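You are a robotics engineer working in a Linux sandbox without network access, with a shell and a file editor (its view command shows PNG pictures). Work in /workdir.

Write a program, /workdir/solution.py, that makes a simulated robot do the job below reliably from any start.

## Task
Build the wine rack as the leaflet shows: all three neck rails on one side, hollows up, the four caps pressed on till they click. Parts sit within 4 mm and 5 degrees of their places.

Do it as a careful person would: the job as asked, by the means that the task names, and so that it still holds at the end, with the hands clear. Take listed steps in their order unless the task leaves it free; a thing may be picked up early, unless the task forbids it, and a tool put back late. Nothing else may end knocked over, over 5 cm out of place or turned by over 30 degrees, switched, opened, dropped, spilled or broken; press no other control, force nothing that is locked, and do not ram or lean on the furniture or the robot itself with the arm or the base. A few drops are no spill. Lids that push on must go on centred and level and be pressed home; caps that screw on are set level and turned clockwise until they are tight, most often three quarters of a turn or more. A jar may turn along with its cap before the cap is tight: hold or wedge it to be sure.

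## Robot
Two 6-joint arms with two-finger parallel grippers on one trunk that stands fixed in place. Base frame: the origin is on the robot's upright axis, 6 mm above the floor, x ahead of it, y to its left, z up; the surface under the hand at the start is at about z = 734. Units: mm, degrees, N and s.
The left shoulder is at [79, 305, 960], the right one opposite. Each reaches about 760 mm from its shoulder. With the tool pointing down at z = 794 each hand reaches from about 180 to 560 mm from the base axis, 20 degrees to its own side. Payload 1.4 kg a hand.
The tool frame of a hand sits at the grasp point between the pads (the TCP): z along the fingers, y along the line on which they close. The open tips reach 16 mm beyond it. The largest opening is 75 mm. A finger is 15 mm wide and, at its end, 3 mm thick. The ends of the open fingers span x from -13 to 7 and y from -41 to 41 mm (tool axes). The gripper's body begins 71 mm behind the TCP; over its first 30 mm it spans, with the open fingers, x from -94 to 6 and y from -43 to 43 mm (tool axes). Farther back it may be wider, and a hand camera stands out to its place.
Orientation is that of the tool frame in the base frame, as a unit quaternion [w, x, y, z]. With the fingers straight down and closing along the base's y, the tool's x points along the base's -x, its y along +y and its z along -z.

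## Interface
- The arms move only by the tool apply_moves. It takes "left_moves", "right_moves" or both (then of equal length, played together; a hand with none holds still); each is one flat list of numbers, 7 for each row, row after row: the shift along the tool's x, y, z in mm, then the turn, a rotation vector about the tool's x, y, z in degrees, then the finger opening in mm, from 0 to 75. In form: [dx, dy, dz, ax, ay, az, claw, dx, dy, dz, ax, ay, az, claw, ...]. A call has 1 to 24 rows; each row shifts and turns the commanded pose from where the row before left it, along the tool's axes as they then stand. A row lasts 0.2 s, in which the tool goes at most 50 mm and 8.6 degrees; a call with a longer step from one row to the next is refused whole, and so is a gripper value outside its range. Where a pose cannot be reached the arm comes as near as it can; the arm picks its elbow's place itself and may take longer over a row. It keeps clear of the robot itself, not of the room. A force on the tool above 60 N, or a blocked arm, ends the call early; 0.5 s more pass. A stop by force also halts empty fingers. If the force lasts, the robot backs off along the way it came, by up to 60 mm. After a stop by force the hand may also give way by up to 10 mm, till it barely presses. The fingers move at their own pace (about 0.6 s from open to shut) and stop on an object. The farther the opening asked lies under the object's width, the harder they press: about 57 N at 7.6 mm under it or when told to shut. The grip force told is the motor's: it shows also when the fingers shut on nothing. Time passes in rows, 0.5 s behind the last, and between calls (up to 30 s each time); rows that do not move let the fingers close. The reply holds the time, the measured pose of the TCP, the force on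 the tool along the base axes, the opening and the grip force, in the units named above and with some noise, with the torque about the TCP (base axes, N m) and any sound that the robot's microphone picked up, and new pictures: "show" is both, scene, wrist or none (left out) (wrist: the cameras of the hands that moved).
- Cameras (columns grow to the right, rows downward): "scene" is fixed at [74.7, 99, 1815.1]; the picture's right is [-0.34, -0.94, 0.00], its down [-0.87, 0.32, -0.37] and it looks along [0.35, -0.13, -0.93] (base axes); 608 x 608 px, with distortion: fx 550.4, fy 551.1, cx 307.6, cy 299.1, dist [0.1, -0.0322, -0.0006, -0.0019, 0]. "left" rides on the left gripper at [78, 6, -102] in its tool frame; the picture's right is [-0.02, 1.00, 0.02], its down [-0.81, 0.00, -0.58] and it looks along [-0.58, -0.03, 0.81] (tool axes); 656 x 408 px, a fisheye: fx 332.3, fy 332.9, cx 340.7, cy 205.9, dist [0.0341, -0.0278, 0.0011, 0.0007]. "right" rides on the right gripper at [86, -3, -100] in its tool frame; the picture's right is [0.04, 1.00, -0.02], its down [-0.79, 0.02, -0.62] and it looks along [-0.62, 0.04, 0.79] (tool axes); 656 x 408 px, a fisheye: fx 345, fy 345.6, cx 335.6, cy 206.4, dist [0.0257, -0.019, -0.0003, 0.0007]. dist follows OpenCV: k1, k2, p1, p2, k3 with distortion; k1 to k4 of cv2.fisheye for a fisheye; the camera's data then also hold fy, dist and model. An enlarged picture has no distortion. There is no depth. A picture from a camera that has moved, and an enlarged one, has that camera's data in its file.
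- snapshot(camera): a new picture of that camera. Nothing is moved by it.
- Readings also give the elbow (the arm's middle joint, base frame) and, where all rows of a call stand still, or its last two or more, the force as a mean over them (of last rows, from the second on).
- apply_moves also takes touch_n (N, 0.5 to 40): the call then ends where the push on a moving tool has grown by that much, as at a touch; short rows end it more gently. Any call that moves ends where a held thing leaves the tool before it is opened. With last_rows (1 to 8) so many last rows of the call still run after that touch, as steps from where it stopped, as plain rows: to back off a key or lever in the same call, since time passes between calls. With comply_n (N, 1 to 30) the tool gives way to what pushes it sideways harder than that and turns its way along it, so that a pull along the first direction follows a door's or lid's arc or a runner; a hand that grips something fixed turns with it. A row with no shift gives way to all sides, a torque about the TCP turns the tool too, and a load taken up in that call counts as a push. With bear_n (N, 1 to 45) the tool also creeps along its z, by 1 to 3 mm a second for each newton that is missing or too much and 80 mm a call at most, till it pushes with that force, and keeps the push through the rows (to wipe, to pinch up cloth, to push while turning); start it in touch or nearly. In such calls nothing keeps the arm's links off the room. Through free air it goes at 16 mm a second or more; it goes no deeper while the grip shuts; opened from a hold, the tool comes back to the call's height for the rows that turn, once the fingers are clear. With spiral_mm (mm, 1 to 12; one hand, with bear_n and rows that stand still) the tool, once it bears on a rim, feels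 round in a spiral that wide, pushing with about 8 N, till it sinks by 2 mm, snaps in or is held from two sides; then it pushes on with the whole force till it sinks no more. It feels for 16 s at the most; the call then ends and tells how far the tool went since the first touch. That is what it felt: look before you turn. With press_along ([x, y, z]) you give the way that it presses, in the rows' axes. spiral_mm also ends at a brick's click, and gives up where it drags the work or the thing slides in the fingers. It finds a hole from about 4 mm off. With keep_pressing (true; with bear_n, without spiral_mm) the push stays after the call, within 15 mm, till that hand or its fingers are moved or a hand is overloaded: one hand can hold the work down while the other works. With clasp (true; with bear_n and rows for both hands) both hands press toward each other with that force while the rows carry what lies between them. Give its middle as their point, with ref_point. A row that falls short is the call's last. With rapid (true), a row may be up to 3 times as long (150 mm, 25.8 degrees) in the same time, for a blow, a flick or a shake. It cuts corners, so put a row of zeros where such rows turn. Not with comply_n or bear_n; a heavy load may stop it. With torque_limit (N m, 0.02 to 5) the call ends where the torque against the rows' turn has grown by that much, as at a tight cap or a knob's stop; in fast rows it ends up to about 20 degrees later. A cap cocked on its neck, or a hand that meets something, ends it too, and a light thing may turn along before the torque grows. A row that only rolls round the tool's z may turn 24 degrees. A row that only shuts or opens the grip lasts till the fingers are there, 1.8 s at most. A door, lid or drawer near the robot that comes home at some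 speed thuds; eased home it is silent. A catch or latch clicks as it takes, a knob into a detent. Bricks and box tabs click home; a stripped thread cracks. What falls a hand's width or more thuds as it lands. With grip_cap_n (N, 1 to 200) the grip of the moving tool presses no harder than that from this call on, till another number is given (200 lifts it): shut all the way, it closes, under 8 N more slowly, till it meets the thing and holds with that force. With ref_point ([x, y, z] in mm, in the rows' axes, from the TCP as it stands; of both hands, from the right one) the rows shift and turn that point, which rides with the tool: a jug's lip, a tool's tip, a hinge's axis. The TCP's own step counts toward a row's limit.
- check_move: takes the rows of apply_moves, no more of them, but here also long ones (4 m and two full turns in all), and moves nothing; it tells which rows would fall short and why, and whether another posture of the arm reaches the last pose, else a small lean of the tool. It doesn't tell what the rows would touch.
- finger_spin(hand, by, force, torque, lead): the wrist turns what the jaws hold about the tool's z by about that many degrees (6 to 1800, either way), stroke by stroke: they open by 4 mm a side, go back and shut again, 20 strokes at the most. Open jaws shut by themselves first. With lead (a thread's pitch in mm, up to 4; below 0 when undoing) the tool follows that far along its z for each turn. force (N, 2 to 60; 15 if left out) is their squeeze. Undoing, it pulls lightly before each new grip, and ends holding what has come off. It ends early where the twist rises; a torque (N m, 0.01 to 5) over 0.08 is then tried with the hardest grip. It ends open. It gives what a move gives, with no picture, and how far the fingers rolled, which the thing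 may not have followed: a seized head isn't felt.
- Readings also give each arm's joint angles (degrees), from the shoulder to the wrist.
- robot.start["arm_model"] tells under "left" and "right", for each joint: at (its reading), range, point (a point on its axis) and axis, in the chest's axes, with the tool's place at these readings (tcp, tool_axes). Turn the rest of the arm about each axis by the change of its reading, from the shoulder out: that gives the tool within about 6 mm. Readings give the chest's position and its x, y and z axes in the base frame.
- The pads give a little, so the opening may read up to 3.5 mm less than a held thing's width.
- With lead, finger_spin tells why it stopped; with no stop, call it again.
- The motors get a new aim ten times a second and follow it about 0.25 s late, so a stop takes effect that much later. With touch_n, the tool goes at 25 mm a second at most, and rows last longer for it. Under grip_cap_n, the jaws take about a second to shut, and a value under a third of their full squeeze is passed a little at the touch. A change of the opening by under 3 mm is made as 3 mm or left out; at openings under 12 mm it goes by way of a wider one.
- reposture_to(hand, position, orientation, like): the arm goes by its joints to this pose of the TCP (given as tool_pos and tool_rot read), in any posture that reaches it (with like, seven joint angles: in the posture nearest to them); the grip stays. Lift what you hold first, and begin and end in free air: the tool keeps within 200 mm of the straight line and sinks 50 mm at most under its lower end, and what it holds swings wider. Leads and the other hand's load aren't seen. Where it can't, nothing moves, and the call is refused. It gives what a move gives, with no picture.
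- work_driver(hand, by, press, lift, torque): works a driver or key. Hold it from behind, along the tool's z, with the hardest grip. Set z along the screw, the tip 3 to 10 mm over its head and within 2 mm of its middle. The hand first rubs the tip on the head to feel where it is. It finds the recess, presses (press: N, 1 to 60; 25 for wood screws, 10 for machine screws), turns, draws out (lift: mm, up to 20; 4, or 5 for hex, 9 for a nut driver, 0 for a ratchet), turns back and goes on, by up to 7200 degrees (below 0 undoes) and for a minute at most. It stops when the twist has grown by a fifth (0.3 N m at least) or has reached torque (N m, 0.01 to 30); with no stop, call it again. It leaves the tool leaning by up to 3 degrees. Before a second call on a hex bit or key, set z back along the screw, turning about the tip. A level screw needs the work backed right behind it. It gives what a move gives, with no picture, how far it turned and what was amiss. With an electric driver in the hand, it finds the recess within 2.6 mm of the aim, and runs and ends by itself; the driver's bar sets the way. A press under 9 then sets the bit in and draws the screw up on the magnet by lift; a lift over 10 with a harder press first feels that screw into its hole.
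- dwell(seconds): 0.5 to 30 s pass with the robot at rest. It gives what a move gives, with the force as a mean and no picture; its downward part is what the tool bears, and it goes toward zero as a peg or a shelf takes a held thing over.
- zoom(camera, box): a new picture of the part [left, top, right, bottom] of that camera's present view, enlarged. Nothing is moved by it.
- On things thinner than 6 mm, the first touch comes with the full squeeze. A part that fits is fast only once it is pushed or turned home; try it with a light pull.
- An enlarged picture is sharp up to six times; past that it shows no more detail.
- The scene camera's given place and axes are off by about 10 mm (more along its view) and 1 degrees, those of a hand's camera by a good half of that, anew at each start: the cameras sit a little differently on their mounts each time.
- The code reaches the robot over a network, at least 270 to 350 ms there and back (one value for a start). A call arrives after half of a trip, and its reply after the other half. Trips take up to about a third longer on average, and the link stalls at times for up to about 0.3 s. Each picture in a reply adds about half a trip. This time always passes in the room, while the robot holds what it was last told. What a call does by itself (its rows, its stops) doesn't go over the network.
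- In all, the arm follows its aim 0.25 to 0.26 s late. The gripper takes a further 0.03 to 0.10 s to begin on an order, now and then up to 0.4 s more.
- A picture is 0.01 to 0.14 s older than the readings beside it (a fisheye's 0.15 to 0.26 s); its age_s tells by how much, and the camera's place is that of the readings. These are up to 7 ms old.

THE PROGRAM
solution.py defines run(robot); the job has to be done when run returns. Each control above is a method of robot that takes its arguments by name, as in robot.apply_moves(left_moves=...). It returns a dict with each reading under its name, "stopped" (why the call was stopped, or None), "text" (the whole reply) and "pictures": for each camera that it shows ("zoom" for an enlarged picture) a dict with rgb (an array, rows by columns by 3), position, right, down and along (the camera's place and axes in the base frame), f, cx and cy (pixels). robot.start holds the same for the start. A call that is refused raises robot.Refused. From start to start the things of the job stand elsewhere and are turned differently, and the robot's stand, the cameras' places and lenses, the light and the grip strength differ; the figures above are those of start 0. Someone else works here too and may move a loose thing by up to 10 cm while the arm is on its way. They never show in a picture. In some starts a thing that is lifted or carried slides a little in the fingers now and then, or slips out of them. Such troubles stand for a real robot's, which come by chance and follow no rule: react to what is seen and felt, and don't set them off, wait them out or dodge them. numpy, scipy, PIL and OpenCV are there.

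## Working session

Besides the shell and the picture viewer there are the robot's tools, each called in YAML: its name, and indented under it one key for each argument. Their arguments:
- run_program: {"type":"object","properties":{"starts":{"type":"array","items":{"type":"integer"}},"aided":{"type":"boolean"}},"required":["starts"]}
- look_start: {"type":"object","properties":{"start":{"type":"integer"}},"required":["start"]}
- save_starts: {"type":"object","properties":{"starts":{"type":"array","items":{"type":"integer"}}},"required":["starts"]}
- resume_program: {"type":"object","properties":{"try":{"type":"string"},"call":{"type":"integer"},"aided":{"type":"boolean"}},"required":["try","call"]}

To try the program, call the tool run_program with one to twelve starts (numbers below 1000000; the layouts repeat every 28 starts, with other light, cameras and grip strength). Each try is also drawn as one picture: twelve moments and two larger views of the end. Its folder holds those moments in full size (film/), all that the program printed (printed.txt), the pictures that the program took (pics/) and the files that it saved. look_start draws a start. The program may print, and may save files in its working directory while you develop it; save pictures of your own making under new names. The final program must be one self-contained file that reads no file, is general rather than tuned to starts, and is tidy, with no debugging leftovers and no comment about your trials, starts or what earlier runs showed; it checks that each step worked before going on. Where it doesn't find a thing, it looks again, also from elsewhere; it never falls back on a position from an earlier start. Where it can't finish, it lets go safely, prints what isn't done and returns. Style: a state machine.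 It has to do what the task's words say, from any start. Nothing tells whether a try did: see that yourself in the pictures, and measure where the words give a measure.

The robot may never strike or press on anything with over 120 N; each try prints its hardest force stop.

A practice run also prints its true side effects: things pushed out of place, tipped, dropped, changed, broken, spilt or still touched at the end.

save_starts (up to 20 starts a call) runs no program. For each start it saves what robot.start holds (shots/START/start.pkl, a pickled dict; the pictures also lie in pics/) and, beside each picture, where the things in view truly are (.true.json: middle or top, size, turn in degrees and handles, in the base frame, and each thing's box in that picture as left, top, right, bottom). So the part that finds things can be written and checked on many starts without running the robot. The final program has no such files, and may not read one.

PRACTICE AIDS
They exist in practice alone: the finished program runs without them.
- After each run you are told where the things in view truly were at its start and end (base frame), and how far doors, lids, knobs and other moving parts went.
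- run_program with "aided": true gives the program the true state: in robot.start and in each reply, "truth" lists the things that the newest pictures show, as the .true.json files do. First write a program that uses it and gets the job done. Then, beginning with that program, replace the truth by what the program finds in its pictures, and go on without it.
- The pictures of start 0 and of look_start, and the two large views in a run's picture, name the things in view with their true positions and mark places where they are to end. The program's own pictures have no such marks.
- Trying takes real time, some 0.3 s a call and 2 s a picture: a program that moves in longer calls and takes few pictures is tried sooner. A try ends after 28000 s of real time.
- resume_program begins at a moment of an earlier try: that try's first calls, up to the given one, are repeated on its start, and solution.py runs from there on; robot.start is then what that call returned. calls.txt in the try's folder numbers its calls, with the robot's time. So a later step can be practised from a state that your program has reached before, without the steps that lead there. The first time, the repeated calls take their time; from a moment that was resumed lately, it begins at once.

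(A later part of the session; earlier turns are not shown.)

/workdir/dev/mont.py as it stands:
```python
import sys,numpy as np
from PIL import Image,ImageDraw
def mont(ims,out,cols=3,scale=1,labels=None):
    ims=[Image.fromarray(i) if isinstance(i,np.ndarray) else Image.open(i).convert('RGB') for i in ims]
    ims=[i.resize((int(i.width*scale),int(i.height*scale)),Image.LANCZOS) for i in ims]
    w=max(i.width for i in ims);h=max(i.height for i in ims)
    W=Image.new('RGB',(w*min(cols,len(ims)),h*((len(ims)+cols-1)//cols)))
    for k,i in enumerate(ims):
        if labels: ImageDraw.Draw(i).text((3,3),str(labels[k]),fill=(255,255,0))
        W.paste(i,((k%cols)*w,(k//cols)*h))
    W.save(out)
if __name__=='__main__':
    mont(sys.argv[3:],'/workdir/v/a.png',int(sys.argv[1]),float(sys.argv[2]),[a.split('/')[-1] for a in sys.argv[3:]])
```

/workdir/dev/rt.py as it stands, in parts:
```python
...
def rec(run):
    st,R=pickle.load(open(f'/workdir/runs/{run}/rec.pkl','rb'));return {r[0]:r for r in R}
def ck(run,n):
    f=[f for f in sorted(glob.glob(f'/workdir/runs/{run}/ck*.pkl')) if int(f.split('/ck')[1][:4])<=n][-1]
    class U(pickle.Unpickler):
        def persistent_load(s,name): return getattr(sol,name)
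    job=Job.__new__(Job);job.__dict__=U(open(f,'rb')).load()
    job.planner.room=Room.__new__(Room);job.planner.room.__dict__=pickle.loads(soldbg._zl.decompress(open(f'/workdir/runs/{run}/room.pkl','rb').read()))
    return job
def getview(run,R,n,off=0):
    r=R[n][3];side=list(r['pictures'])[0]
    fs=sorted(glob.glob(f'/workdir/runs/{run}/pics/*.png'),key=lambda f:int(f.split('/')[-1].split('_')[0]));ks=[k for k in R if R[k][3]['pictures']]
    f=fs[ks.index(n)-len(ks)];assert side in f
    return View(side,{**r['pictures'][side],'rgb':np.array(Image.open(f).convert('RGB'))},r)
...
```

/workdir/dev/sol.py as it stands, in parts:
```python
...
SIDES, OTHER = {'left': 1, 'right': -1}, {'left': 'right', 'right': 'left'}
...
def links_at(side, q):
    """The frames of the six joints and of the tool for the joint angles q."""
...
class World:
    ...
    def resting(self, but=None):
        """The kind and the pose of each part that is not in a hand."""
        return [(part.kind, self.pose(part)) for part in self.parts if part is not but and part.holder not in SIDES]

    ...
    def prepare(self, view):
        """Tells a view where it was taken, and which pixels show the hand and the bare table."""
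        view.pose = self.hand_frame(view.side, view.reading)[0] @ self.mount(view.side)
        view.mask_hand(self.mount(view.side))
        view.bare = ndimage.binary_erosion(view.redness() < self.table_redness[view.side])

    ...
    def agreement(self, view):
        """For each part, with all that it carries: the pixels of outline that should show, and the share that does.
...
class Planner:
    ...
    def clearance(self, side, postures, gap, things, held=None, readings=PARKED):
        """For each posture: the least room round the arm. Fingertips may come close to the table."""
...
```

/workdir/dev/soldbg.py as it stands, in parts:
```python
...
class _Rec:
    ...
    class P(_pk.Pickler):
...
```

```bash
cd /workdir; cat src/80_job.py
```

```text
# ---------------------------------------------------------------- the job

# Poses from which the left hand overlooks the table: x, y, z, yaw, tilt.
SURVEY = [(260, 330, 985, 0, 0), (250, 360, 985, 60, 0), (350, 350, 980, 70, 0), (400, 340, 970, 0, 3),
          (420, 150, 980, -25, 12), (280, 130, 985, -20, 0), (340, 150, 980, -90, 0), (300, 340, 980, -80, 0)]
LOOKOUTS = {side: [tool_pose(*np.multiply(pose, (1, sign, 1, sign, 1))) for pose in SURVEY]
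            for side, sign in SIDES.items()}
MAX_TROUBLES = 12       # since the last part went in
HARDEST_PRESS, LONGEST_LAG = 48, 95
NUDGES = (.8, 3.5, -2)  # of the aim at a peg after so many misses: toward the camera, which tells depth least well


def flat(pose, z):
    """The pose laid level at this height."""
    return shift(*pose[:2, 3], z) @ turn('z', heading(pose))


class Job:
    """The state machine. Each state is a method that does its step, checks it and gives the next state."""

    def __init__(self, robot):
        self.world = World({side: read_pose(robot.start, side) for side in SIDES})
        self.arms = Arms(robot, self.world)
        self.steps = leaflet()
        self.seats = sum(self.steps, [])
        self.planner = self.base = self.errand = None
        self.last_seen, self.troubles = None, 0
        self.sorted = self.planned = self.rack_astray = False

    def run(self, state):
        while state:
            try:
                state = state()
            except (Trouble, self.arms.robot.Refused) as trouble:
                print(f'Trouble: {trouble}.')
                self.troubles += 1
                if state == self.give_up:
                    state = self.report
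                else:
                    state = self.recover if self.planner and self.troubles < MAX_TROUBLES + 4 else self.give_up

    # ------------------------------------------------------------ helpers

    def view(self, side):
        view = self.arms.view(side)
        self.world.prepare(view)
        return view

    def look(self, side, part):
        """Takes a picture and fits the world to it. Tells whether the part shows where it should."""
        view = self.view(side)
        rack_in_view = self.world.agreement(view)[self.base][0] > 150
        share, *rack = self.world.track(view, [part, self.base] if rack_in_view else [part])
        if rack_in_view:
            self.rack_astray = rack[0] < .5
        return share > (.45 if part.holder == side else .55)

    def overlook(self, target):
        """Takes an empty hand to where it sees this point. Tells which hand."""
        side, pose = self.planner.lookout(target)
        self.park(OTHER[side])
        self.travel(side, pose)
        self.arms.set_fingers(75, side)
        return side

    def confirm(self, side, part):
        """Tells whether a part shows where it should, from here or else from another place."""
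        top = carry(self.world.pose(part), (0, 0, SHAPES[part.kind].size[2] * self.world.scale + 2))
        return self.look(side, part) or self.look(self.overlook(top), part)

    def travel(self, side, goal, held=None):
        self.arms.follow(side, self.planner.way(side, goal, self.arms.gap(side), held))

    def park(self, side):
        if miss(self.world.readings[side], PARKED[side]) > 20:
            self.travel(side, self.world.hand_frame(side, PARKED[side])[0])

    def reach_for(self, side, part, grip):
        """Brings the open hand before a part. Tells whether it is still there."""
        self.arms.set_fingers(opening_for(part.kind, self.world.scale), side)
        self.travel(side, backed_off(self.world.pose(part) @ grip, 50, part.kind in BY_PEG))
        return self.look(side, part)

    def straddle(self, side, part, grip):
        """Brings the fingers to either side of a part. Leaning ones close in early, to stay off the table."""
        def before(distance):
            return backed_off(self.world.pose(part) @ grip, distance, part.kind in BY_PEG or distance < 10)

        arms, lean = self.arms, lean_of(grip)
        arms.steer(side, before(50), 4)
        arms.steer(side, before(36), 2)
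        if (lean > 1 or part.kind == 'cap') and not self.look(side, part):
            raise Trouble(f'the {part.kind} does not show between the fingers')
        if lean > 1:
            arms.steer(side, before(30), 1.5)
            arms.steer(side, before(17), 2)
        arms.steer(side, before(5), 2)
        if lean > 1:
            _, width, _, top = np.multiply(HOLDS[part.kind], self.world.scale)
            arms.set_fingers(width + 4 + top * lean / 100, side)
        arms.steer(side, before(0))

    def goal(self):
        """The pose in which the errand leaves its part."""
        errand = self.errand
        return (self.planner.seat_pose(errand.seat) if errand.spot is None else errand.spot) @ errand.turn

    def over_goal(self, height):
        """The pose of the hand that holds the part so high over its goal."""
        return shift(z=height) @ self.goal() @ self.world.grip(self.errand.part)

    def height(self):
        return self.world.pose(self.errand.part)[2, 3] - self.goal()[2, 3]

    def holding(self):
        return self.arms.gap(self.errand.side) > .7 * HOLDS[self.errand.part.kind][1]

    def lose(self, part):
        """Lets go of a part that is not where it should be, and forgets its place."""
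        self.arms.set_fingers(opening_for(part.kind, self.world.scale), self.errand.side)
        self.last_seen, self.planned = self.world.pose(part)[:2, 3], not self.planner.slide
        self.world.parts.remove(part)
        self.troubles += 1
        return self.choose

    # ------------------------------------------------------------ states

    def survey(self):
        arms, world, views = self.arms, self.world, []
        arms.send({'right': between(arms.command['right'], PARKED['right'], 40)})
        for side in SIDES:
            for pose in LOOKOUTS[side]:
                arms.send({side: between(arms.command[side], pose, 40)})
                views.append(arms.view(side))
            for pose in (LOOKOUTS[side][0], PARKED[side]):
                arms.send({side: between(arms.command[side], pose, 40)})
        readings = dict(world.readings)
        calibrate_cameras(world, views)
        self.base = find_base(world, views)
        if not self.base:
            raise Trouble('the base does not show')
        self.planner = Planner(world, find_parts(world, views), self.steps)
        for view in views:
            world.observe(view)
        for side in SIDES:
            world.moved(side, readings[side])
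        return self.choose

    def plan(self):
        if not self.sorted:
            sort_uprights(self.world)
        if not any(seat.part for seat in self.seats):
            self.planner.plan_slide()
        self.sorted = self.planned = True
        return self.choose

    def choose(self):
        planner, self.errand = self.planner, None
        if not planner.open_seats() or self.troubles >= MAX_TROUBLES:
            return self.finish
        if self.rack_astray:
            return self.find_rack
        if lacking(self.world, KIT):
            return self.search
        if not self.planned:
            return self.plan
        if planner.slide and not planner.slide.blockers:
            return self.slide_base
        self.errand = planner.clear_away(planner.slide.blockers[0]) if planner.slide else planner.next_errand()
        if not self.errand:
            raise Trouble('no part can be brought to its place')
        return self.reach

    def slide_base(self):
        arms, world, base, slide = self.arms, self.world, self.base, self.planner.slide
        self.park('right')
        for side in SIDES:
            if not self.reach_for(side, base, slide.grips[side]) or miss(world.pose(base), slide.sweep[0]) > 25:
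                raise Trouble('the base is not where it was')
            self.straddle(side, base, slide.grips[side])
        arms.set_fingers(0, *SIDES)
        if min(map(arms.gap, SIDES)) < PEG_RADIUS:
            raise Trouble('the fingers missed a peg of the base')
        poses = np.array(between(world.pose(base), flat(slide.sweep[-1], world.table), 8))
        arms.send({side: arms.reading_at(side, poses @ slide.grips[side]) for side in SIDES})
        arms.relax(*SIDES)
        arms.set_fingers(opening_for('base', world.scale), *SIDES)
        world.lay(base, poses[-1], 6 * ON_TABLE)
        self.planner.slide = None
        for side in SIDES:
            arms.move(side, shift(z=50) @ world.hand(side))
            self.look(side, base)
        self.park('right')
        return self.choose

    def reach(self):
        side, part = self.errand.side, self.errand.part
        planned = self.world.pose(part)
        self.park(OTHER[side])
        if not self.reach_for(side, part, self.errand.grip) or norm((self.world.pose(part) - planned)[:3, 3]) > 12:
            return self.lose(part)
        return self.choose if self.rack_astray else self.grasp

    def grasp(self):
        arms, world, side, part, grip = self.arms, self.world, self.errand.side, self.errand.part, self.errand.grip
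        self.straddle(side, part, grip)
        arms.set_fingers(0, side)
        if not self.holding():
            raise Trouble(f'the fingers missed the {part.kind}')
        down = world.hand(side)
        world.attach(part, side, inv(squared(part.kind, inv(world.pose(part)) @ down)))
        world.loosen(part, np.array([1, .3, 1, .5, 1, .5]) + lean_of(grip) / 10, down)
        arms.move(side, shift(z=HOVER) @ down, 6)
        if not self.look(side, part):
            arms.move(side, down, 3)
            return self.lose(part)
        if part.kind in BY_PEG:
            arms.move(side, shift(z=40) @ down, 6)
        return self.carry

    def carry(self):
        errand, planner = self.errand, self.planner
        self.travel(errand.side, self.over_goal(planner.seat_lift(errand.seat) if errand.spot is None else HOVER), errand.part)
        shows = self.look(errand.side, errand.part)
        if errand.spot is not None:
            return self.set_down
        if not shows or self.rack_astray:
            raise Trouble(f'the {errand.part.kind} or the rack does not show where it should')
        return self.insert

    def set_down(self):
        for height in (6, 3, -1.5):
            self.arms.move(self.errand.side, self.over_goal(height), 3)
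        return self.release

    def insert(self):
        arms, world, side, part, seat = self.arms, self.world, self.errand.side, self.errand.part, self.errand.seat
        top = seat.depth * world.scale
        arms.steer(side, self.over_goal(top + 7), 3)
        arms.steer(side, self.over_goal(top + 3), 1.5)
        if not self.look(side, part) or self.rack_astray:
            raise Trouble(f'the {seat.kind} does not show over its place')
        nudge = shift(*NUDGES[self.errand.misses % len(NUDGES)] * unit(world.hand(side)[:2, 0]))
        arms.steer(side, nudge @ self.over_goal(top + 2))
        lag, arms.clicked = inv(world.readings[side]) @ arms.command[side], False
        for height in np.linspace(top - 7, -2, round(top / 12) + (seat.kind != 'cap')):
            goal = arms.reading_at(side, nudge @ self.over_goal(height)) @ lag
            arms.send({side: between(arms.command[side], goal, 3)})
            if self.height() > min(height + 8, top - 3) and (arms.force(side)[2] > 7 or seat.kind == 'cap'):
                self.errand.misses += 1
                raise Trouble(f'the {seat.kind} does not go on')
        return self.press if seat.kind == 'cap' else self.release

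    def press(self):
        arms, side = self.arms, self.errand.side
        eased = shift(z=-np.clip(self.height(), 0, 3)) @ arms.command[side]
        for _ in range(16):
            if arms.clicked or arms.force(side)[2] > HARDEST_PRESS or arms.lag(side) > LONGEST_LAG or self.height() < -25:
                break
            arms.bear_down(side, 4)
        arms.send({side: between(arms.command[side], eased, 5)})
        if not arms.clicked:
            raise Trouble('the cap did not click')
        return self.release

    def release(self):
        arms, world, side, part, seat = self.arms, self.world, self.errand.side, self.errand.part, self.errand.seat
        seated = self.errand.spot is None
        if seated and not arms.clicked:
            if not self.look(side, part) or miss(world.pose(part), self.goal()) > 11:
                raise Trouble(f'the {part.kind} is not in its place')
        arms.relax(side)
        arms.set_fingers(max(arms.gap(side) + 8, opening_for(part.kind, world.scale)), side)
        arms.clicked = False
        if seated:
            world.attach(part, self.base, seat.anchor @ self.errand.turn)
            world.loosen(part, (.3, .3, 1, .2, .2, .1))
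            seat.part = part
        else:
            world.lay(part, flat(world.pose(part), world.table), 2 * ON_TABLE)
            if self.planner.slide and part in self.planner.slide.blockers:
                self.planner.slide.blockers.remove(part)
        return self.withdraw

    def withdraw(self):
        side, part, seated = self.errand.side, self.errand.part, self.errand.spot is None
        self.arms.move(side, backed_off(self.world.hand(side), 25, seated or part.kind in BY_PEG))
        if not self.confirm(side, part):
            self.errand.seat.part = None
            return self.lose(part)
        if seated:
            self.troubles = 0
        return self.choose

    def recover(self):
        """Stops all pushing. A part that is still held is tried again, and now and then put down to be taken anew."""
        arms, world, errand = self.arms, self.world, self.errand
        arms.relax(*SIDES)
        if not errand:
            for side in SIDES:
                if arms.opening[side] == 0:
                    arms.set_fingers(opening_for('base', world.scale), side)
                    self.rack_astray = True
            self.planned = False
            return self.choose
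        side, part = errand.side, errand.part
        part.troubles += 1
        if arms.opening[side] > 0 and part.holder != side:
            return self.choose
        if part.holder != side or not self.holding():
            return self.lose(part)
        if arms.clicked:
            return self.release
        if errand.spot is None and norm((world.pose(part) - self.goal())[:2, 3]) < 15:
            for _ in range(3):
                rise = self.planner.seat_lift(errand.seat) - self.height()
                if rise > 4:
                    arms.move(side, shift(z=rise) @ world.hand(side), 4)
        if not self.look(side, part) or self.rack_astray or part.troubles % 3 == 0 or self.troubles >= MAX_TROUBLES:
            self.errand = self.planner.detour(part, errand.seat) or errand
        return self.carry

    def find_rack(self):
        """Looks at the rack from new places till it has shown twice where it is thought to be."""
        world, base, sightings = self.world, self.base, 0
        for _ in range(6):
            before = world.pose(base)
            view = self.view(self.overlook(carry(before, (0, 0, BOARD + RAIL))))
            sightings = (sightings + 1) * (world.track(view, [base])[0] > .6)
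            if sightings == 2:
                self.rack_astray = self.planned = False
                return self.choose
            if not sightings:
                empty = copy.copy(world)
                empty.parts = [part for part in world.parts[1:] if part.holder == 'table']
                pose = guess_base(empty, view)[1]
                world.lay(base, pose @ turn('z', 180 * (pose[:3, 0] @ before[:3, 0] < 0)), 8 * ON_TABLE)
                if world.observe(view)[base][1] < .5:
                    world.lay(base, flat(before, world.table), 8 * ON_TABLE)
        raise Trouble('the rack is not to be seen')

    def search(self):
        """Looks for lacking parts wherever bare table hasn't shown yet, at first near where one was last seen."""
        world, room, views = self.world, self.planner.room, []
        points = np.dstack([MAP, np.full(MAP.shape[:2], world.table + 10)])
        likely = (room.rim > 0) & (room.tall > 0) & (MAP[..., 0] > 150) & (world.distance(points, world.resting()) > 10)
        for radius in np.geomspace(20, 300, 10):
            cover = cover_map(world, views, 4) if views else np.nan
            weight = likely * np.where(room.holder > 0, np.nan_to_num(cover, nan=.1), .02)
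            if self.last_seen is not None:
                weight *= np.exp(-norm(MAP - self.last_seen) / radius)
            target = world.random.choice(points.reshape(-1, 3), p=weight.ravel() / weight.sum())
            try:
                views.append(self.view(self.overlook(target)))
            except Trouble:
                self.arms.relax(*SIDES)
                continue
            world.observe(views[-1])
            if len(views) > 1:
                find_parts(world, views, room)
            if not lacking(world, KIT):
                return self.choose
        self.troubles += MAX_TROUBLES // 2
        raise Trouble('a part is not to be seen')

    def finish(self):
        for side in SIDES:
            self.park(side)
        return self.report

    def give_up(self):
        """Lowers whatever is still held till it rests on something, and lets go of it."""
        arms, world = self.arms, self.world
        arms.relax(*SIDES)
        for side in SIDES:
            if arms.opening[side] == 0:
                while arms.lag(side) < FREE_LAG and world.hand(side)[2, 3] > world.table + 18:
                    arms.move(side, shift(z=-6) @ world.hand(side))
                arms.set_fingers(arms.gap(side) + 16, side)
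                arms.move(side, shift(z=60) @ world.hand(side))
        return self.report

    def report(self):
        empty = Counter(seat.kind for seat in self.seats if not seat.part)
        print('Not fitted: ' + ', '.join(f'{n} x {kind}' for kind, n in empty.items()) if empty else 'The rack is built.')


def run(robot):
    job = Job(robot)
    job.run(job.survey)
```

```bash
cd /workdir; cat dev/x_sweep.py; echo ------; cat dev/rt.py; echo -----; cat dev/debug_tail.py; echo -----; cat dev/t43.py; echo; cat dev/build.py; cat dev/sumr.sh dev/seg.sh; cat dev/ed.py; df -h /workdir | tail -1
```

```text
def _sweep(self):
    w, P = self.world, self.planner
    rng = np.random.default_rng(1)
    for side in SIDES:
        sg = SIDES[side]
        Q = rng.uniform((-55, 25, 17, 30, -20, -115), (20, 78, 75, 85, 20, 115), (3000, 6)) * (sg, 1, 1, 1, 1, 1)
        Q[::5, 2] += 45
        Q = Q[P.clearance(side, Q, 75, w.resting()) > 45]
        good = []
        v = self.view(side)
        for q in Q:
            v.reading = links_at(side, q)[6]
            if v.reading[2, 3] < 1020 and sum(l for l, s in w.agreement(v).values()) > 2200:
                good.append(q)
            if len(good) == 36: break
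        good.sort(key=lambda q: (q[5] > 0, q[0]))
        for q in good:
            try:
                self.travel(side, w.links(side, q)[6]); self.view(side)
            except Trouble as t:
                print('skip', t); self.arms.relax(side)
        self.park(side)
Job.choose = _sweep
------
# tools for runs made with the debug tail
from tools import *
import glob,soldbg,sol
from PIL import Image
np.set_printoptions(suppress=True,precision=2,linewidth=200,floatmode='maxprec')
def rec(run):
    st,R=pickle.load(open(f'/workdir/runs/{run}/rec.pkl','rb'));return {r[0]:r for r in R}
def ck(run,n):
    f=[f for f in sorted(glob.glob(f'/workdir/runs/{run}/ck*.pkl')) if int(f.split('/ck')[1][:4])<=n][-1]
    class U(pickle.Unpickler):
        def persistent_load(s,name): return getattr(sol,name)
    job=Job.__new__(Job);job.__dict__=U(open(f,'rb')).load()
    job.planner.room=Room.__new__(Room);job.planner.room.__dict__=pickle.loads(soldbg._zl.decompress(open(f'/workdir/runs/{run}/room.pkl','rb').read()))
    return job
def getview(run,R,n,off=0):
    r=R[n][3];side=list(r['pictures'])[0]
    fs=sorted(glob.glob(f'/workdir/runs/{run}/pics/*.png'),key=lambda f:int(f.split('/')[-1].split('_')[0]));ks=[k for k in R if R[k][3]['pictures']]
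    f=fs[ks.index(n)-len(ks)];assert side in f
    return View(side,{**r['pictures'][side],'rgb':np.array(Image.open(f).convert('RGB'))},r)
def show(run,ns,z=1.2,cols=2,off=0):
    R=rec(run);ims=[]
    for n in ns:
        n,c=n if isinstance(n,tuple) else (n,n)
        w=ck(run,c).world;v=getview(run,R,n,off);w.readings[v.side]=v.reading;w.prepare(v);ims.append(draw(w,v,z))
    mont(ims,'/workdir/v/a.png',cols,1,ns)
def raw(f):
    class U(pickle.Unpickler):
        def persistent_load(s,name): return getattr(sol,name)
    return U(open(f,'rb')).load()
def cks(run,state): return [(int(f.split('/ck')[1][:4]),f) for f in sorted(glob.glob(f'/workdir/runs/{run}/ck*_{state}.pkl'))]
def runs(p): return [r.split('/')[-1] for r in sorted(glob.glob(f'/workdir/runs/{p}*'))]
def drawf(w,v,z=1.5,box=None):
    o=w.outline(v);off,tr=v.edges_across(o.uv,o.direction,3);f=((np.abs(off)<1.3)&(tr>.2)).any(1)
    im=drawo(v.rgb,o.uv[f],o.direction[f],z)
    for u in o.uv[~f]: cv2.circle(im,tuple(((u+.5)*z).astype(int)),2,(255,0,0),-1)
    return im if box is None else np.ascontiguousarray(im[int(box[1]*z):int(box[3]*z),int(box[0]*z):int(box[2]*z)])
def refit(run,n,c=None):
    R=rec(run);j=ck(run,c or n-1);w=j.world;v=getview(run,R,n);w.moved(v.side,v.reading);w.prepare(v);w.loosen(j.base,ON_TABLE);w.observe(v);return w,v,j
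-----
# ================= DEBUG TAIL (not part of the final program)
import pickle as _pk, zlib as _zl, time as _tm, traceback as _tb, os as _os
RESUME = None
STOP = None
np.set_printoptions(suppress=True, precision=1, linewidth=200, floatmode='fixed')
_D = dict(n=0, job=None, rec=[], t0=_tm.time(), save=True)
_real_run = run
def _f(v): return '[' + ' '.join(f'{x:.1f}' for x in v) + ']'
class _Rec:
    def __init__(s, robot): s.robot, s.start, s.Refused = robot, robot.start, robot.Refused
    def __getattr__(s, name):
        def call(**kw):
            try: r = getattr(s.robot, name)(**kw)
            finally: _D['n'] += 1
            _D['rec'].append((_D['n'], name, kw, {**r, 'pictures': {k: {a: b for a, b in p.items() if a != 'rgb'} for k, p in r.get('pictures', {}).items()}}))
            odd = [l for l in r['text'].split('\n') if not l.startswith(('clock', 'left_', 'right_', 'chest', 'left joints', 'right joints', 'picture')) and 'pics/' not in l]
            j = _D['job']; msg = ''
            for side in SIDES:
                if side + '_moves' in kw:
                    w = j.world; old = w.readings[side]; w.readings[side] = read_pose(r, side)
                    msg += f" {side[0]}{len(kw[side + '_moves']) // 7} gap{r[side + '_finger_gap']} F{_f(r.get(side + '_mean force', r[side + '_force']))}"
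                    try:
                        e = j.errand
                        if e and e.side == side and e.part in w.parts:
                            if e.part.holder == side: msg += ' goal' + _f(untwist(inv(j.goal()) @ w.pose(e.part)))
                            elif e.part.holder == 'table': msg += ' grip' + _f(untwist(inv(w.pose(e.part) @ e.grip) @ w.hand(side)))
                    except Exception as ex: msg += repr(ex)
                    w.readings[side] = old
            print(f"  {_D['n']}{msg}", *odd, r['stopped'] or '')
            return r
        return call
_observe = World.observe
def _obs(w, view, *a, **k):
    j = _D['job']; hand = lambda: w.hand_frame(view.side, view.reading)[0]
    watch = [p for p in ([j.base] + ([j.errand.part] if j.errand else [])) if p in w.parts] if j and j.planner else []
    before = [inv(hand()) @ w.pose(p) for p in watch]
    A = _observe(w, view, *a, **k)
    if watch: print('    see', *(f"{p.kind}({A[p][0]:.0f},{A[p][1]:.2f}){_f(untwist(inv(b) @ inv(hand()) @ w.pose(p)))}" for p, b in zip(watch, before)),
                    'low:', *(f'{p.kind[0]}{w.parts.index(p)}({l:.0f},{s:.2f})' for p, (l, s) in A.items() if l > 60 and s < .5), f's{w.scale:.4f}')
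    return A
World.observe = _obs
def _dump(job, name):
    robot, reply = job.arms.robot, job.arms.reply
    job.arms.robot, job.arms.reply = None, {**reply, 'pictures': {}}
    room = job.planner.room
    if not _os.path.exists('room.pkl'): open('room.pkl', 'wb').write(_zl.compress(_pk.dumps(room.__dict__)))
    job.planner.room = None
    class P(_pk.Pickler):
        def persistent_id(s, o): return o.__name__ if isinstance(o, type) and globals().get(o.__name__) is o and o.__module__ == Job.__module__ else None
    with open(f"ck{_D['n']:04d}_{name}.pkl", 'wb') as f: P(f).dump(job.__dict__)
    job.arms.robot, job.arms.reply, job.planner.room = robot, reply, room
def _load(path):
    class U(_pk.Unpickler):
        def persistent_load(s, name): return globals()[name]
    job = Job.__new__(Job); job.__dict__ = U(open(path, 'rb')).load()
    job.planner.room = Room.__new__(Room); job.planner.room.__dict__ = _pk.loads(_zl.decompress(open(_os.path.dirname(path) + '/room.pkl', 'rb').read()))
    return job
class _Stop(BaseException): pass
def _state(name):
    f = getattr(Job, name)
    def g(job, *a):
        _D['job'] = job; e = job.errand; done = sum(bool(s.part) for s in job.seats)
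        info = f"{e.side} {e.part.kind} cost {e.cost:.0f} tilt {np.degrees(np.arcsin(-e.grip[2, 0])):.0f} lean {np.degrees(np.arcsin(e.grip[2, 1])):.0f} at {_f(e.grip[:3, 3])} from {_f(job.world.pose(e.part)[:3, 3])} to {'seat' if e.spot is None else 'spot'} {_f(job.goal()[:3, 3])}" if e and name == 'reach' else ''
        print(f"{name.upper()} #{_D['n']} done {done} t{_tm.time() - _D['t0']:.0f} {info}", *a, flush=True)
        if _D['save'] and job.planner and name in ('choose', 'grasp', 'insert', 'press', 'search', 'recover', 'set_down', 'inspect', 'finish'): _dump(job, name)
        if STOP and STOP(job, name, done): raise _Stop
        try: return f(job, *a)
        except Trouble as t:
            print('TROUBLE', t, [x.name for x in _tb.extract_tb(t.__traceback__)][1:]); raise
    setattr(Job, name, g)
_names = list(Job.__dict__)
for _n in _names[_names.index('survey'):]:
    if not _n.startswith('_'): _state(_n)
def run(robot):
    robot = _Rec(robot)
    try:
        if RESUME:
            job = _D['job'] = _load(RESUME); fresh = Job(robot)
            for a, b in ((job, fresh), (job.arms, fresh.arms), (job.world, fresh.world)): a.__dict__ = {**b.__dict__, **a.__dict__}
            job.arms.robot = robot; _D['n'] = int(RESUME.split('/ck')[1][:4])
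            job.run(getattr(job, RESUME.split('/ck')[1][5:-4]))
        else: _real_run(robot)
    except _Stop: print('STOPPED')
    except Exception: print('CRASH', _tb.format_exc())
    if _D['save']:
        _pk.dump(({**robot.start, 'pictures': {}}, _D['rec']), open('rec.pkl', 'wb'))
        print(f"END t{_tm.time() - _D['t0']:.0f} cpu{_tm.process_time():.0f}" + '\n' * 3000)
-----
from rt import *
np.set_printoptions(precision=1)
def go(run,c,ns):
  R=rec(run);ims=[]
  for n in ns:
    best=None
    for t in range(6):
        j=ck(run,c);w=j.world;w.random=np.random.default_rng(t);v=getview(run,R,n);w.moved(v.side,v.reading);w.prepare(v)
        p=w.parts[ck(run,ns[0]).world.parts.index(ck(run,ns[0]).errand.part)] if 0 else w.parts[IDX]
        H0=w.hand(v.side);w.loosen(p,6*ON_TABLE);A=w.observe(v,14)
        sc=sum(l*s for l,s in A.values())/sum(l for l,s in A.values())
        if best is None or sc>best[0]: best=(sc,w,v,A,H0,p)
    sc,w,v,A,H0,p=best;H=w.hand(v.side)
    print(n,round(sc,2),'q',joints_for(v.side,v.reading),'dhand',H[:3,3]-H0[:3,3],untwist(H@inv(H0))[3:],'part',w.pose(p)[:2,3],[(int(l),round(float(s),2)) for l,s in A.values() if l>100])
    ims.append(draw(w,v,1.2))
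  mont(ims,'/workdir/v/a.png',2,1,ns)
IDX=6;go('025_start144',225,[228,232,237,240])

"""build.py            -> dev/sol.py only
build.py final      -> solution.py
build.py dbg [RESUME=path] [STOP=expr of job,name,done]"""
import glob,sys
src='\n\n'.join(open(f).read().strip('\n')+'\n' for f in sorted(glob.glob('/workdir/src/*.py')))
tail=open('/workdir/dev/debug_tail.py').read()
open('/workdir/dev/sol.py','w').write(src)
open('/workdir/dev/soldbg.py','w').write(src+'\n\n'+tail)
for a in sys.argv[2:]:
    k,v=a.split('=',1)
    if k=='RESUME': tail=tail.replace('RESUME = None',f"RESUME = '/workdir/runs/{v}'")
    if k=='STOP': tail=tail.replace('STOP = None',f'STOP = lambda job, name, done: {v}')
    if k=='EXTRA': src+='\n\n'+open(v).read()
if len(sys.argv)>1: open('/workdir/solution.py','w').write(src if sys.argv[1]=='final' else src+'\n\n'+tail)
#!/bin/bash
for d in /workdir/runs/$1*; do echo "== $(basename $d) snaps $(grep -c snap $d/printed.txt) $(grep -E '^END|rack is built|Not fitted' $d/printed.txt | tr '\n' ' ')"; grep -E '^[A-Z_]+ #|TROUBLE|CRASH|thud' $d/printed.txt | grep -B1 -E 'TROUBLE|CRASH|^SEARCH|^FIND_RACK|thud' | grep -v '^--' | cut -c1-${2:-150} | head -${3:-30}; done
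#!/bin/bash
# seg.sh run from to
awk -v a=$2 -v b=$3 '{ if ($0 ~ /^  [0-9]+ /) n=$1+0; if (n>=a && n<=b && NF) print }' /workdir/runs/$1/printed.txt | awk '/see/ {if(!p)print; else l=$0; p=1; next} {if(l)print l; l=""; p=0; print}' | cut -c1-${4:-190}
import glob
def sub(old,new,count=1):
    hits=[f for f in sorted(glob.glob('/workdir/src/*.py')) if old in open(f).read()]
    assert len(hits)==1 and (count==0 or open(hits[0]).read().count(old)==count),(hits,old[:70])
    s=open(hits[0]).read();open(hits[0],'w').write(s.replace(old,new))
def block(start,end,new):
    """replace from `start` up to (not including) `end`; end=None -> end of file"""
    hits=[f for f in sorted(glob.glob('/workdir/src/*.py')) if start in open(f).read()]
    assert len(hits)==1,(hits,start)
    s=open(hits[0]).read();assert s.count(start)==1,start
    i=s.index(start);j=len(s) if end is None else s.index(end,i+len(start))
    open(hits[0],'w').write(s[:i]+new+s[j:])
/dev/vda        252G  5.4G   76G   7% /
```

```bash
cd /workdir; ls runs | tail -40; ls runs/026_start144; cat runs/026_start144/printed.txt | head -20; cat dev/t42.py; cat dev/tools.py | head -80
```

```text
012_start7
012_start8
013_start0
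013_start1
013_start2
014_start0
015_start0
015_start2
016_start0
016_start2
017_start12
017_start4
017_start9
018_start9
019_start9
020_start9
021_start9
022_start9
023_start9
024_start112
024_start113
024_start114
024_start115
024_start117
024_start118
024_start121
024_start122
024_start123
024_start125
025_start144
025_start147
025_start148
025_start152
025_start154
025_start156
025_start159
025_start163
025_start166
026_start144
026_start163
calls.txt
ck0037_choose.pkl
film
film.png
pics
printed.txt
rec.pkl
room.pkl
solution.py
SURVEY #0 done 0 t0 
  1 r11 gap75.0 F[-0.1 -0.8 -0.1] 
  2 l7 gap75.0 F[2.3 0.1 0.6] 
  3 l2 gap75.0 F[2.4 0.3 0.6] 
  4 l10 gap75.0 F[2.9 1.2 1.5] 
  5 l2 gap75.0 F[2.1 1.1 1.0] 
  6 l5 gap75.0 F[-3.2 -0.9 -1.6] 
  7 l2 gap75.0 F[-3.2 -0.7 -1.3] 
  8 l11 gap75.0 F[0.1 0.1 -0.5] 
  9 l2 gap75.0 F[3.6 0.5 1.1] 
  10 l7 gap75.0 F[-6.0 1.8 -2.3] 
  11 l2 gap75.0 F[-4.1 1.3 -1.2] 
  12 l6 gap75.0 F[2.4 -2.4 0.8] 
  13 l2 gap75.0 F[0.7 -0.4 0.3] 
  14 l11 gap75.0 F[0.1 -0.6 0.1] 
  15 l2 gap75.0 F[0.6 -1.1 0.8] 
  16 l7 gap75.0 F[1.6 0.4 0.2] 
  17 l2 gap75.0 F[1.3 0.2 0.2] 
  18 l12 gap75.0 F[2.4 0.1 1.0] 
  19 l8 gap75.0 F[2.1 2.0 2.0] 
from rt import *
np.set_printoptions(precision=1)
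A=[];B=[]
for run in runs('024')+runs('025'):
    T,s=truth(int(run.split('start')[1]))
    w=ck(run,37).world;st=pickle.load(open(f'/workdir/runs/{run}/rec.pkl','rb'))[0]
    P=np.array([places_of(w,k).mean(0) for k in (RAILS,('base',),UPRIGHTS)]);Q=np.array([np.mean([t[:2,3] for k,t in T if k in ks],0) for ks in (RAILS,('base',),UPRIGHTS)])
    p,q=(P-P.mean(0))@[1,1j],(Q-Q.mean(0))@[1,1j];a=np.degrees(np.angle((q*p.conj()).sum()))
    G=shift(*Q.mean(0),T[0][1][2,3]+.8)@turn('z',a)@shift(*-P.mean(0),-w.table)
    o=[]
    for side in SIDES:
        r=read_pose(st,side);H=G@w.hand_frame(side,r)[0]
        f=carry(G@w.arm_ends(side)[0],FOOT[side])-FOOT[side]
        o.append(f"foot{f} tip{H[:3,3]-r[:3,3]} off{w.x[w.arm[side]['offset']]+[a,0,0,0,0,0]}");A.append(f);B.append(H[:3,3]-r[:3,3])
    print(run[9:],*o)
print(np.std(A,0),np.std(B,0),np.mean(A,0),np.mean(B,0))
import os
os.environ['OMP_NUM_THREADS']=os.environ['OPENBLAS_NUM_THREADS']='1'
from sol import *
import pickle,json,time,sys
from mont import mont
np.set_printoptions(suppress=True,precision=2,linewidth=200)
KIND={'wine rack base':'base','rack upright':'lower upright'}
def truth(n):
    T={}
    for c in ['scene','left','right']:
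        for t in json.load(open(f'/workdir/shots/{n%28}/pics/000_{c}.true.json'))['things']: T[(t['name'],tuple(t['centre']))]=t
    T=list(T.values())
    s=np.mean([t['size'][0]/SHAPES[KIND.get(t['name'],t['name'])].size[0] for t in T if 'upr' not in t['name']])
    return [(KIND.get(t['name'],t['name']),shift(*t['centre'][:2],t['foot_top_z'][0])@turn('z',t['yaw'])) for t in T],s
def drawo(rgb,uv,d,z=1.5,gamma=.7):
    im=cv2.resize((255*(rgb/255.)**gamma).astype(np.uint8),None,fx=z,fy=z,interpolation=cv2.INTER_CUBIC)
    for u,t in zip(uv,d):
        a,b=((u-t*.7+.5)*z-.5)*16,((u+t*.7+.5)*z-.5)*16
        cv2.line(im,tuple(a.astype(int)),tuple(b.astype(int)),(0,255,255),1,cv2.LINE_AA,4)
    return im
def draw(w,v,z=1.5):
    o=w.outline(v);return drawo(v.rgb,o.uv,o.direction,z)
def load(path):
    st,D=pickle.load(open(f'/workdir/runs/{path}/data.pkl','rb'))
    return st,[View(d[0],d[1]['pictures'][d[0]],d[1]) for d in D if d[0] in d[1]['pictures']]
COL={'base':(200,160,60),'neck rail':(255,120,120),'bottle rail':(255,200,120),'lower upright':(255,255,255),'upper upright':(255,255,0),'side tie':(120,200,255),'cap':(255,0,255)}
def topdown(w,room,ghosts=(),z=1.6,pts=None):
    im=(np.dstack([(room.tall<0)*.5,(room.rim>0)*.25,(room.holder<0)*.7])*255).astype(np.uint8)
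    im=cv2.resize(im,None,fx=z,fy=z,interpolation=cv2.INTER_NEAREST)
    P=lambda p:(((np.asarray(p)[...,:2]-MAP[0,0])/CELL+.5)*z)[...,::-1].round().astype(np.int32)
    for things,g in(([(p.kind,w.pose(p)) for p in w.parts],0),(ghosts,1)):
        for k,T in things:
            b=carry(T,SHAPES[k].box*w.scale)[[0,2,6,4]]
            cv2.polylines(im,[P(b)],True,(0,255,0) if g else COL[k],1)
    cv2.polylines(im,[P([(60,-458),(156,-458),(156,458),(60,458)])],False,(128,128,128))
    if pts is not None:
        for p in P(pts): cv2.circle(im,tuple(map(int,p)),1,(255,255,0),-1)
    return np.ascontiguousarray(im[:int(250*z),int(30*z):int(490*z)][::-1,::-1])
```

```bash
cd /workdir/dev; cat > t45.py <<'E'
from rt import *
j=ck('026_start144',37);w,P=j.world,j.planner;R=rec('026_start144')
rng=np.random.default_rng(1)
for side,n in (('left',38),('right',39)):
    sg=SIDES[side]
    Q = rng.uniform((-55, 25, 17, 30, -20, -115), (20, 78, 75, 85, 20, 115), (3000, 6)) * (sg, 1, 1, 1, 1, 1)
    Q[::5, 2] += 45
    c=P.clearance(side,Q,75,w.resting());print(side,(c>45).sum(),np.percentile(c,[10,50,90,100]))
    v=getview('026_start144',R,n);w.prepare(v);L=[]
    for q in Q[c>30][:100]:
        v.reading=links_at(side,q)[6];L.append((v.reading[2,3],sum(l for l,s in w.agreement(v).values())))
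    L=np.array(L);print(np.percentile(L,[10,50,90],axis=0))
E
python t45.py
```

```text
left 0 [-56.01  29.04  30.    30.  ]Traceback (most recent call last):
  File "/workdir/dev/t45.py", line 12, in <module>
    L=np.array(L);print(np.percentile(L,[10,50,90],axis=0))
                        ~~~~~~~~~~~~~^^^^^^^^^^^^^^^^^^^^^
    return _quantile_unchecked(
        a, q, axis, out, overwrite_input, method, keepdims, weights)
    return _ureduce(a,
                    func=_quantile_ureduce_func,
    ...<5 lines>...
                    overwrite_input=overwrite_input,
                    method=method)
    r = func(a, **kwargs)
    result = _quantile(arr,
                       quantiles=q,
    ...<2 lines>...
                       out=out,
                       weights=wgt)
    slices_having_nans = np.isnan(arr[-1, ...])
                                  ~~~^^^^^^^^^
IndexError: index -1 is out of bounds for axis 0 with size 0
```

```bash
cd /workdir/dev; sed -i 's/> 45\]/> 28]/' x_sweep.py; sed -i 's/c>30/c>28/;s/c>45/c>28/' t45.py; python t45.py
```

```text
left 1516 [-56.01  29.04  30.    30.  ]
[[ 850.1   177.16]
 [ 977.37 1547.53]
 [1177.3  2816.82]]
right 1751 [-53.96  30.    30.    30.  ]
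[[ 847.58    0.  ]
 [ 991.73  661.01]
 [1182.   2179.37]]
```

```bash
cd /workdir/dev; sed -i 's/> 2200/> 1900/' x_sweep.py; python build.py dbg EXTRA=x_sweep.py
```

```text
(no output)
```

run_program:
  starts: [144,163,115,125]

```text
start 144: the program ran to its end; ended at 602 s after 205 calls; force stops 0; side effects: none; picture: runs/027_start144/film.png
truly, at the start (base frame, mm): wine rack base middle [421.0, 178.0, 773.0], turned -4.0 degrees; neck rail middle [314.0, 458.0, 751.0], turned -101.0 degrees; bottle rail middle [510.0, 455.0, 751.0], turned -102.0 degrees; rack upright middle [473.0, -35.0, 807.0], turned -32.0 degrees; rack upright middle [480.0, -77.0, 807.0], turned 158.0 degrees; rack upright middle [449.0, -135.0, 807.0], turned -48.0 degrees; rack upright middle [439.0, -214.0, 807.0], turned 141.0 degrees; neck rail middle [392.0, 481.0, 751.0], turned -103.0 degrees; bottle rail middle [577.0, 446.0, 751.0], turned -90.0 degrees; rack upright middle [546.0, -61.0, 807.0], turned -101.0 degrees; rack upright middle [541.0, -98.0, 807.0], turned -37.0 degrees; rack upright middle [511.0, -187.0, 807.0], turned 109.0 degrees; rack upright middle [508.0, -243.0, 807.0], turned 8.0 degrees; neck rail middle [461.0, 442.0, 751.0], turned -100.0 degrees; bottle rail middle [655.0, 555.0, 751.0], turned 81.0 degrees; side tie middle [357.0, 25.0, 740.0], turned -177.0 degrees
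truly, at the end (base frame, mm): wine rack base middle [421.0, 178.0, 773.0], turned -4.0 degrees; neck rail middle [314.0, 458.0, 751.0], turned -101.0 degrees; bottle rail middle [510.0, 455.0, 751.0], turned -102.0 degrees; rack upright middle [473.0, -35.0, 807.0], turned -32.0 degrees; rack upright middle [480.0, -77.0, 807.0], turned 158.0 degrees; rack upright middle [449.0, -135.0, 807.0], turned -48.0 degrees; rack upright middle [439.0, -214.0, 807.0], turned 141.0 degrees; neck rail middle [392.0, 481.0, 751.0], turned -103.0 degrees; bottle rail middle [577.0, 446.0, 751.0], turned -90.0 degrees; rack upright middle [546.0, -61.0, 807.0], turned -101.0 degrees; rack upright middle [541.0, -98.0, 807.0], turned -37.0 degrees; rack upright middle [511.0, -187.0, 807.0], turned 109.0 degrees; rack upright middle [508.0, -243.0, 807.0], turned 8.0 degrees; neck rail middle [461.0, 442.0, 751.0], turned -100.0 degrees; bottle rail middle [655.0, 555.0, 751.0], turned 81.0 degrees; side tie middle [357.0, 25.0, 740.0], turned -177.0 degrees

start 163: the program ran to its end; ended at 589 s after 201 calls; force stops 0; side effects: none; picture: runs/027_start163/film.png
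truly, at the start (base frame, mm): wine rack base middle [531.0, 77.0, 776.0], turned 92.0 degrees; neck rail middle [245.0, 303.0, 753.0], turned 99.0 degrees; bottle rail middle [415.0, 431.0, 753.0], turned -80.0 degrees; rack upright middle [567.0, -119.0, 813.0], turned 57.0 degrees; rack upright middle [559.0, -164.0, 813.0], turned 29.0 degrees; rack upright middle [568.0, -266.0, 813.0], turned 80.0 degrees; rack upright middle [562.0, -314.0, 813.0], turned -87.0 degrees; neck rail middle [545.0, 444.0, 753.0], turned -89.0 degrees; bottle rail middle [499.0, 386.0, 753.0], turned -91.0 degrees; rack upright middle [636.0, -121.0, 813.0], turned -161.0 degrees; rack upright middle [621.0, -202.0, 813.0], turned -163.0 degrees; rack upright middle [633.0, -251.0, 813.0], turned 14.0 degrees; rack upright middle [628.0, -293.0, 813.0], turned -142.0 degrees; neck rail middle [375.0, 410.0, 753.0], turned -81.0 degrees; bottle rail middle [292.0, 395.0, 753.0], turned -84.0 degrees; side tie middle [350.0, -259.0, 741.0], turned -88.0 degrees
truly, at the end (base frame, mm): wine rack base middle [500.0, 77.0, 776.0], turned 92.0 degrees; neck rail middle [245.0, 303.0, 753.0], turned 99.0 degrees; bottle rail middle [415.0, 431.0, 753.0], turned -80.0 degrees; rack upright middle [567.0, -119.0, 813.0], turned 57.0 degrees; rack upright middle [559.0, -164.0, 813.0], turned 29.0 degrees; rack upright middle [568.0, -266.0, 813.0], turned 80.0 degrees; rack upright middle [562.0, -314.0, 813.0], turned -87.0 degrees; neck rail middle [545.0, 444.0, 753.0], turned -89.0 degrees; bottle rail middle [499.0, 386.0, 753.0], turned -91.0 degrees; rack upright middle [636.0, -121.0, 813.0], turned -161.0 degrees; rack upright middle [621.0, -202.0, 813.0], turned -163.0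 degrees; rack upright middle [633.0, -251.0, 813.0], turned 14.0 degrees; rack upright middle [628.0, -293.0, 813.0], turned -142.0 degrees; neck rail middle [375.0, 410.0, 753.0], turned -81.0 degrees; bottle rail middle [292.0, 395.0, 753.0], turned -84.0 degrees; side tie middle [350.0, -259.0, 741.0], turned -88.0 degrees

start 115: the program ran to its end; ended at 581 s after 199 calls; force stops 0; side effects: none; picture: runs/027_start115/film.png
truly, at the start (base frame, mm): wine rack base middle [399.0, 99.0, 769.0], turned 86.0 degrees; neck rail middle [540.0, 396.0, 749.0], turned -86.0 degrees; bottle rail middle [318.0, 395.0, 749.0], turned -95.0 degrees; rack upright middle [449.0, -105.0, 801.0], turned 99.0 degrees; rack upright middle [469.0, -206.0, 801.0], turned -171.0 degrees; rack upright middle [495.0, -248.0, 801.0], turned -61.0 degrees; rack upright middle [511.0, -285.0, 801.0], turned 78.0 degrees; neck rail middle [440.0, 461.0, 749.0], turned -91.0 degrees; bottle rail middle [495.0, 453.0, 749.0], turned -86.0 degrees; rack upright middle [506.0, -103.0, 801.0], turned -146.0 degrees; rack upright middle [524.0, -185.0, 801.0], turned -80.0 degrees; rack upright middle [552.0, -230.0, 801.0], turned 167.0 degrees; rack upright middle [568.0, -263.0, 801.0], turned -142.0 degrees; neck rail middle [367.0, 398.0, 749.0], turned -95.0 degrees; bottle rail middle [231.0, 416.0, 749.0], turned -88.0 degrees; side tie middle [335.0, -190.0, 738.0], turned 25.0 degrees
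truly, at the end (base frame, mm): wine rack base middle [399.0, 99.0, 769.0], turned 86.0 degrees; neck rail middle [540.0, 396.0, 749.0], turned -86.0 degrees; bottle rail middle [318.0, 395.0, 749.0], turned -95.0 degrees; rack upright middle [449.0, -105.0, 801.0], turned 99.0 degrees; rack upright middle [469.0, -206.0, 801.0], turned -171.0 degrees; rack upright middle [495.0, -248.0, 801.0], turned -61.0 degrees; rack upright middle [511.0, -285.0, 801.0], turned 78.0 degrees; neck rail middle [440.0, 461.0, 749.0], turned -91.0 degrees; bottle rail middle [495.0, 453.0, 749.0], turned -86.0 degrees; rack upright middle [506.0, -103.0, 801.0], turned -146.0 degrees; rack upright middle [524.0, -185.0, 801.0], turned -80.0 degrees; rack upright middle [552.0, -230.0, 801.0], turned 167.0 degrees; rack upright middle [568.0, -263.0, 801.0], turned -142.0 degrees; neck rail middle [367.0, 398.0, 749.0], turned -95.0 degrees; bottle rail middle [231.0, 416.0, 749.0], turned -88.0 degrees; side tie middle [335.0, -190.0, 738.0], turned 25.0 degrees

start 125: the program ran to its end; ended at 610 s after 204 calls; force stops 0; side effects: none; picture: runs/027_start125/film.png
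truly, at the start (base frame, mm): wine rack base middle [514.0, 47.0, 772.0], turned -104.0 degrees; neck rail middle [651.0, 327.0, 752.0], turned -104.0 degrees; bottle rail middle [589.0, 317.0, 752.0], turned -98.0 degrees; rack upright middle [427.0, -164.0, 803.0], turned 45.0 degrees; rack upright middle [455.0, -207.0, 803.0], turned 81.0 degrees; rack upright middle [446.0, -256.0, 803.0], turned -107.0 degrees; rack upright middle [461.0, -335.0, 803.0], turned 1.0 degrees; neck rail middle [477.0, 388.0, 752.0], turned -97.0 degrees; bottle rail middle [430.0, 334.0, 752.0], turned -93.0 degrees; rack upright middle [488.0, -183.0, 803.0], turned -94.0 degrees; rack upright middle [525.0, -208.0, 803.0], turned 57.0 degrees; rack upright middle [490.0, -265.0, 803.0], turned -130.0 degrees; rack upright middle [508.0, -319.0, 803.0], turned -51.0 degrees; neck rail middle [520.0, 344.0, 752.0], turned -102.0 degrees; bottle rail middle [690.0, 292.0, 752.0], turned -103.0 degrees; side tie middle [298.0, -320.0, 742.0], turned -99.0 degrees
truly, at the end (base frame, mm): wine rack base middle [514.0, 47.0, 772.0], turned -104.0 degrees; neck rail middle [651.0, 327.0, 752.0], turned -104.0 degrees; bottle rail middle [589.0, 317.0, 752.0], turned -98.0 degrees; rack upright middle [427.0, -164.0, 803.0], turned 45.0 degrees; rack upright middle [455.0, -207.0, 803.0], turned 81.0 degrees; rack upright middle [446.0, -256.0, 803.0], turned -107.0 degrees; rack upright middle [461.0, -335.0, 803.0], turned 1.0 degrees; neck rail middle [477.0, 388.0, 752.0], turned -97.0 degrees; bottle rail middle [430.0, 334.0, 752.0], turned -93.0 degrees; rack upright middle [488.0, -183.0, 803.0], turned -94.0 degrees; rack upright middle [525.0, -208.0, 803.0], turned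 57.0 degrees; rack upright middle [490.0, -265.0, 803.0], turned -130.0 degrees; rack upright middle [508.0, -319.0, 803.0], turned -51.0 degrees; neck rail middle [520.0, 344.0, 752.0], turned -102.0 degrees; bottle rail middle [690.0, 292.0, 752.0], turned -103.0 degrees; side tie middle [298.0, -320.0, 742.0], turned -99.0 degrees
```

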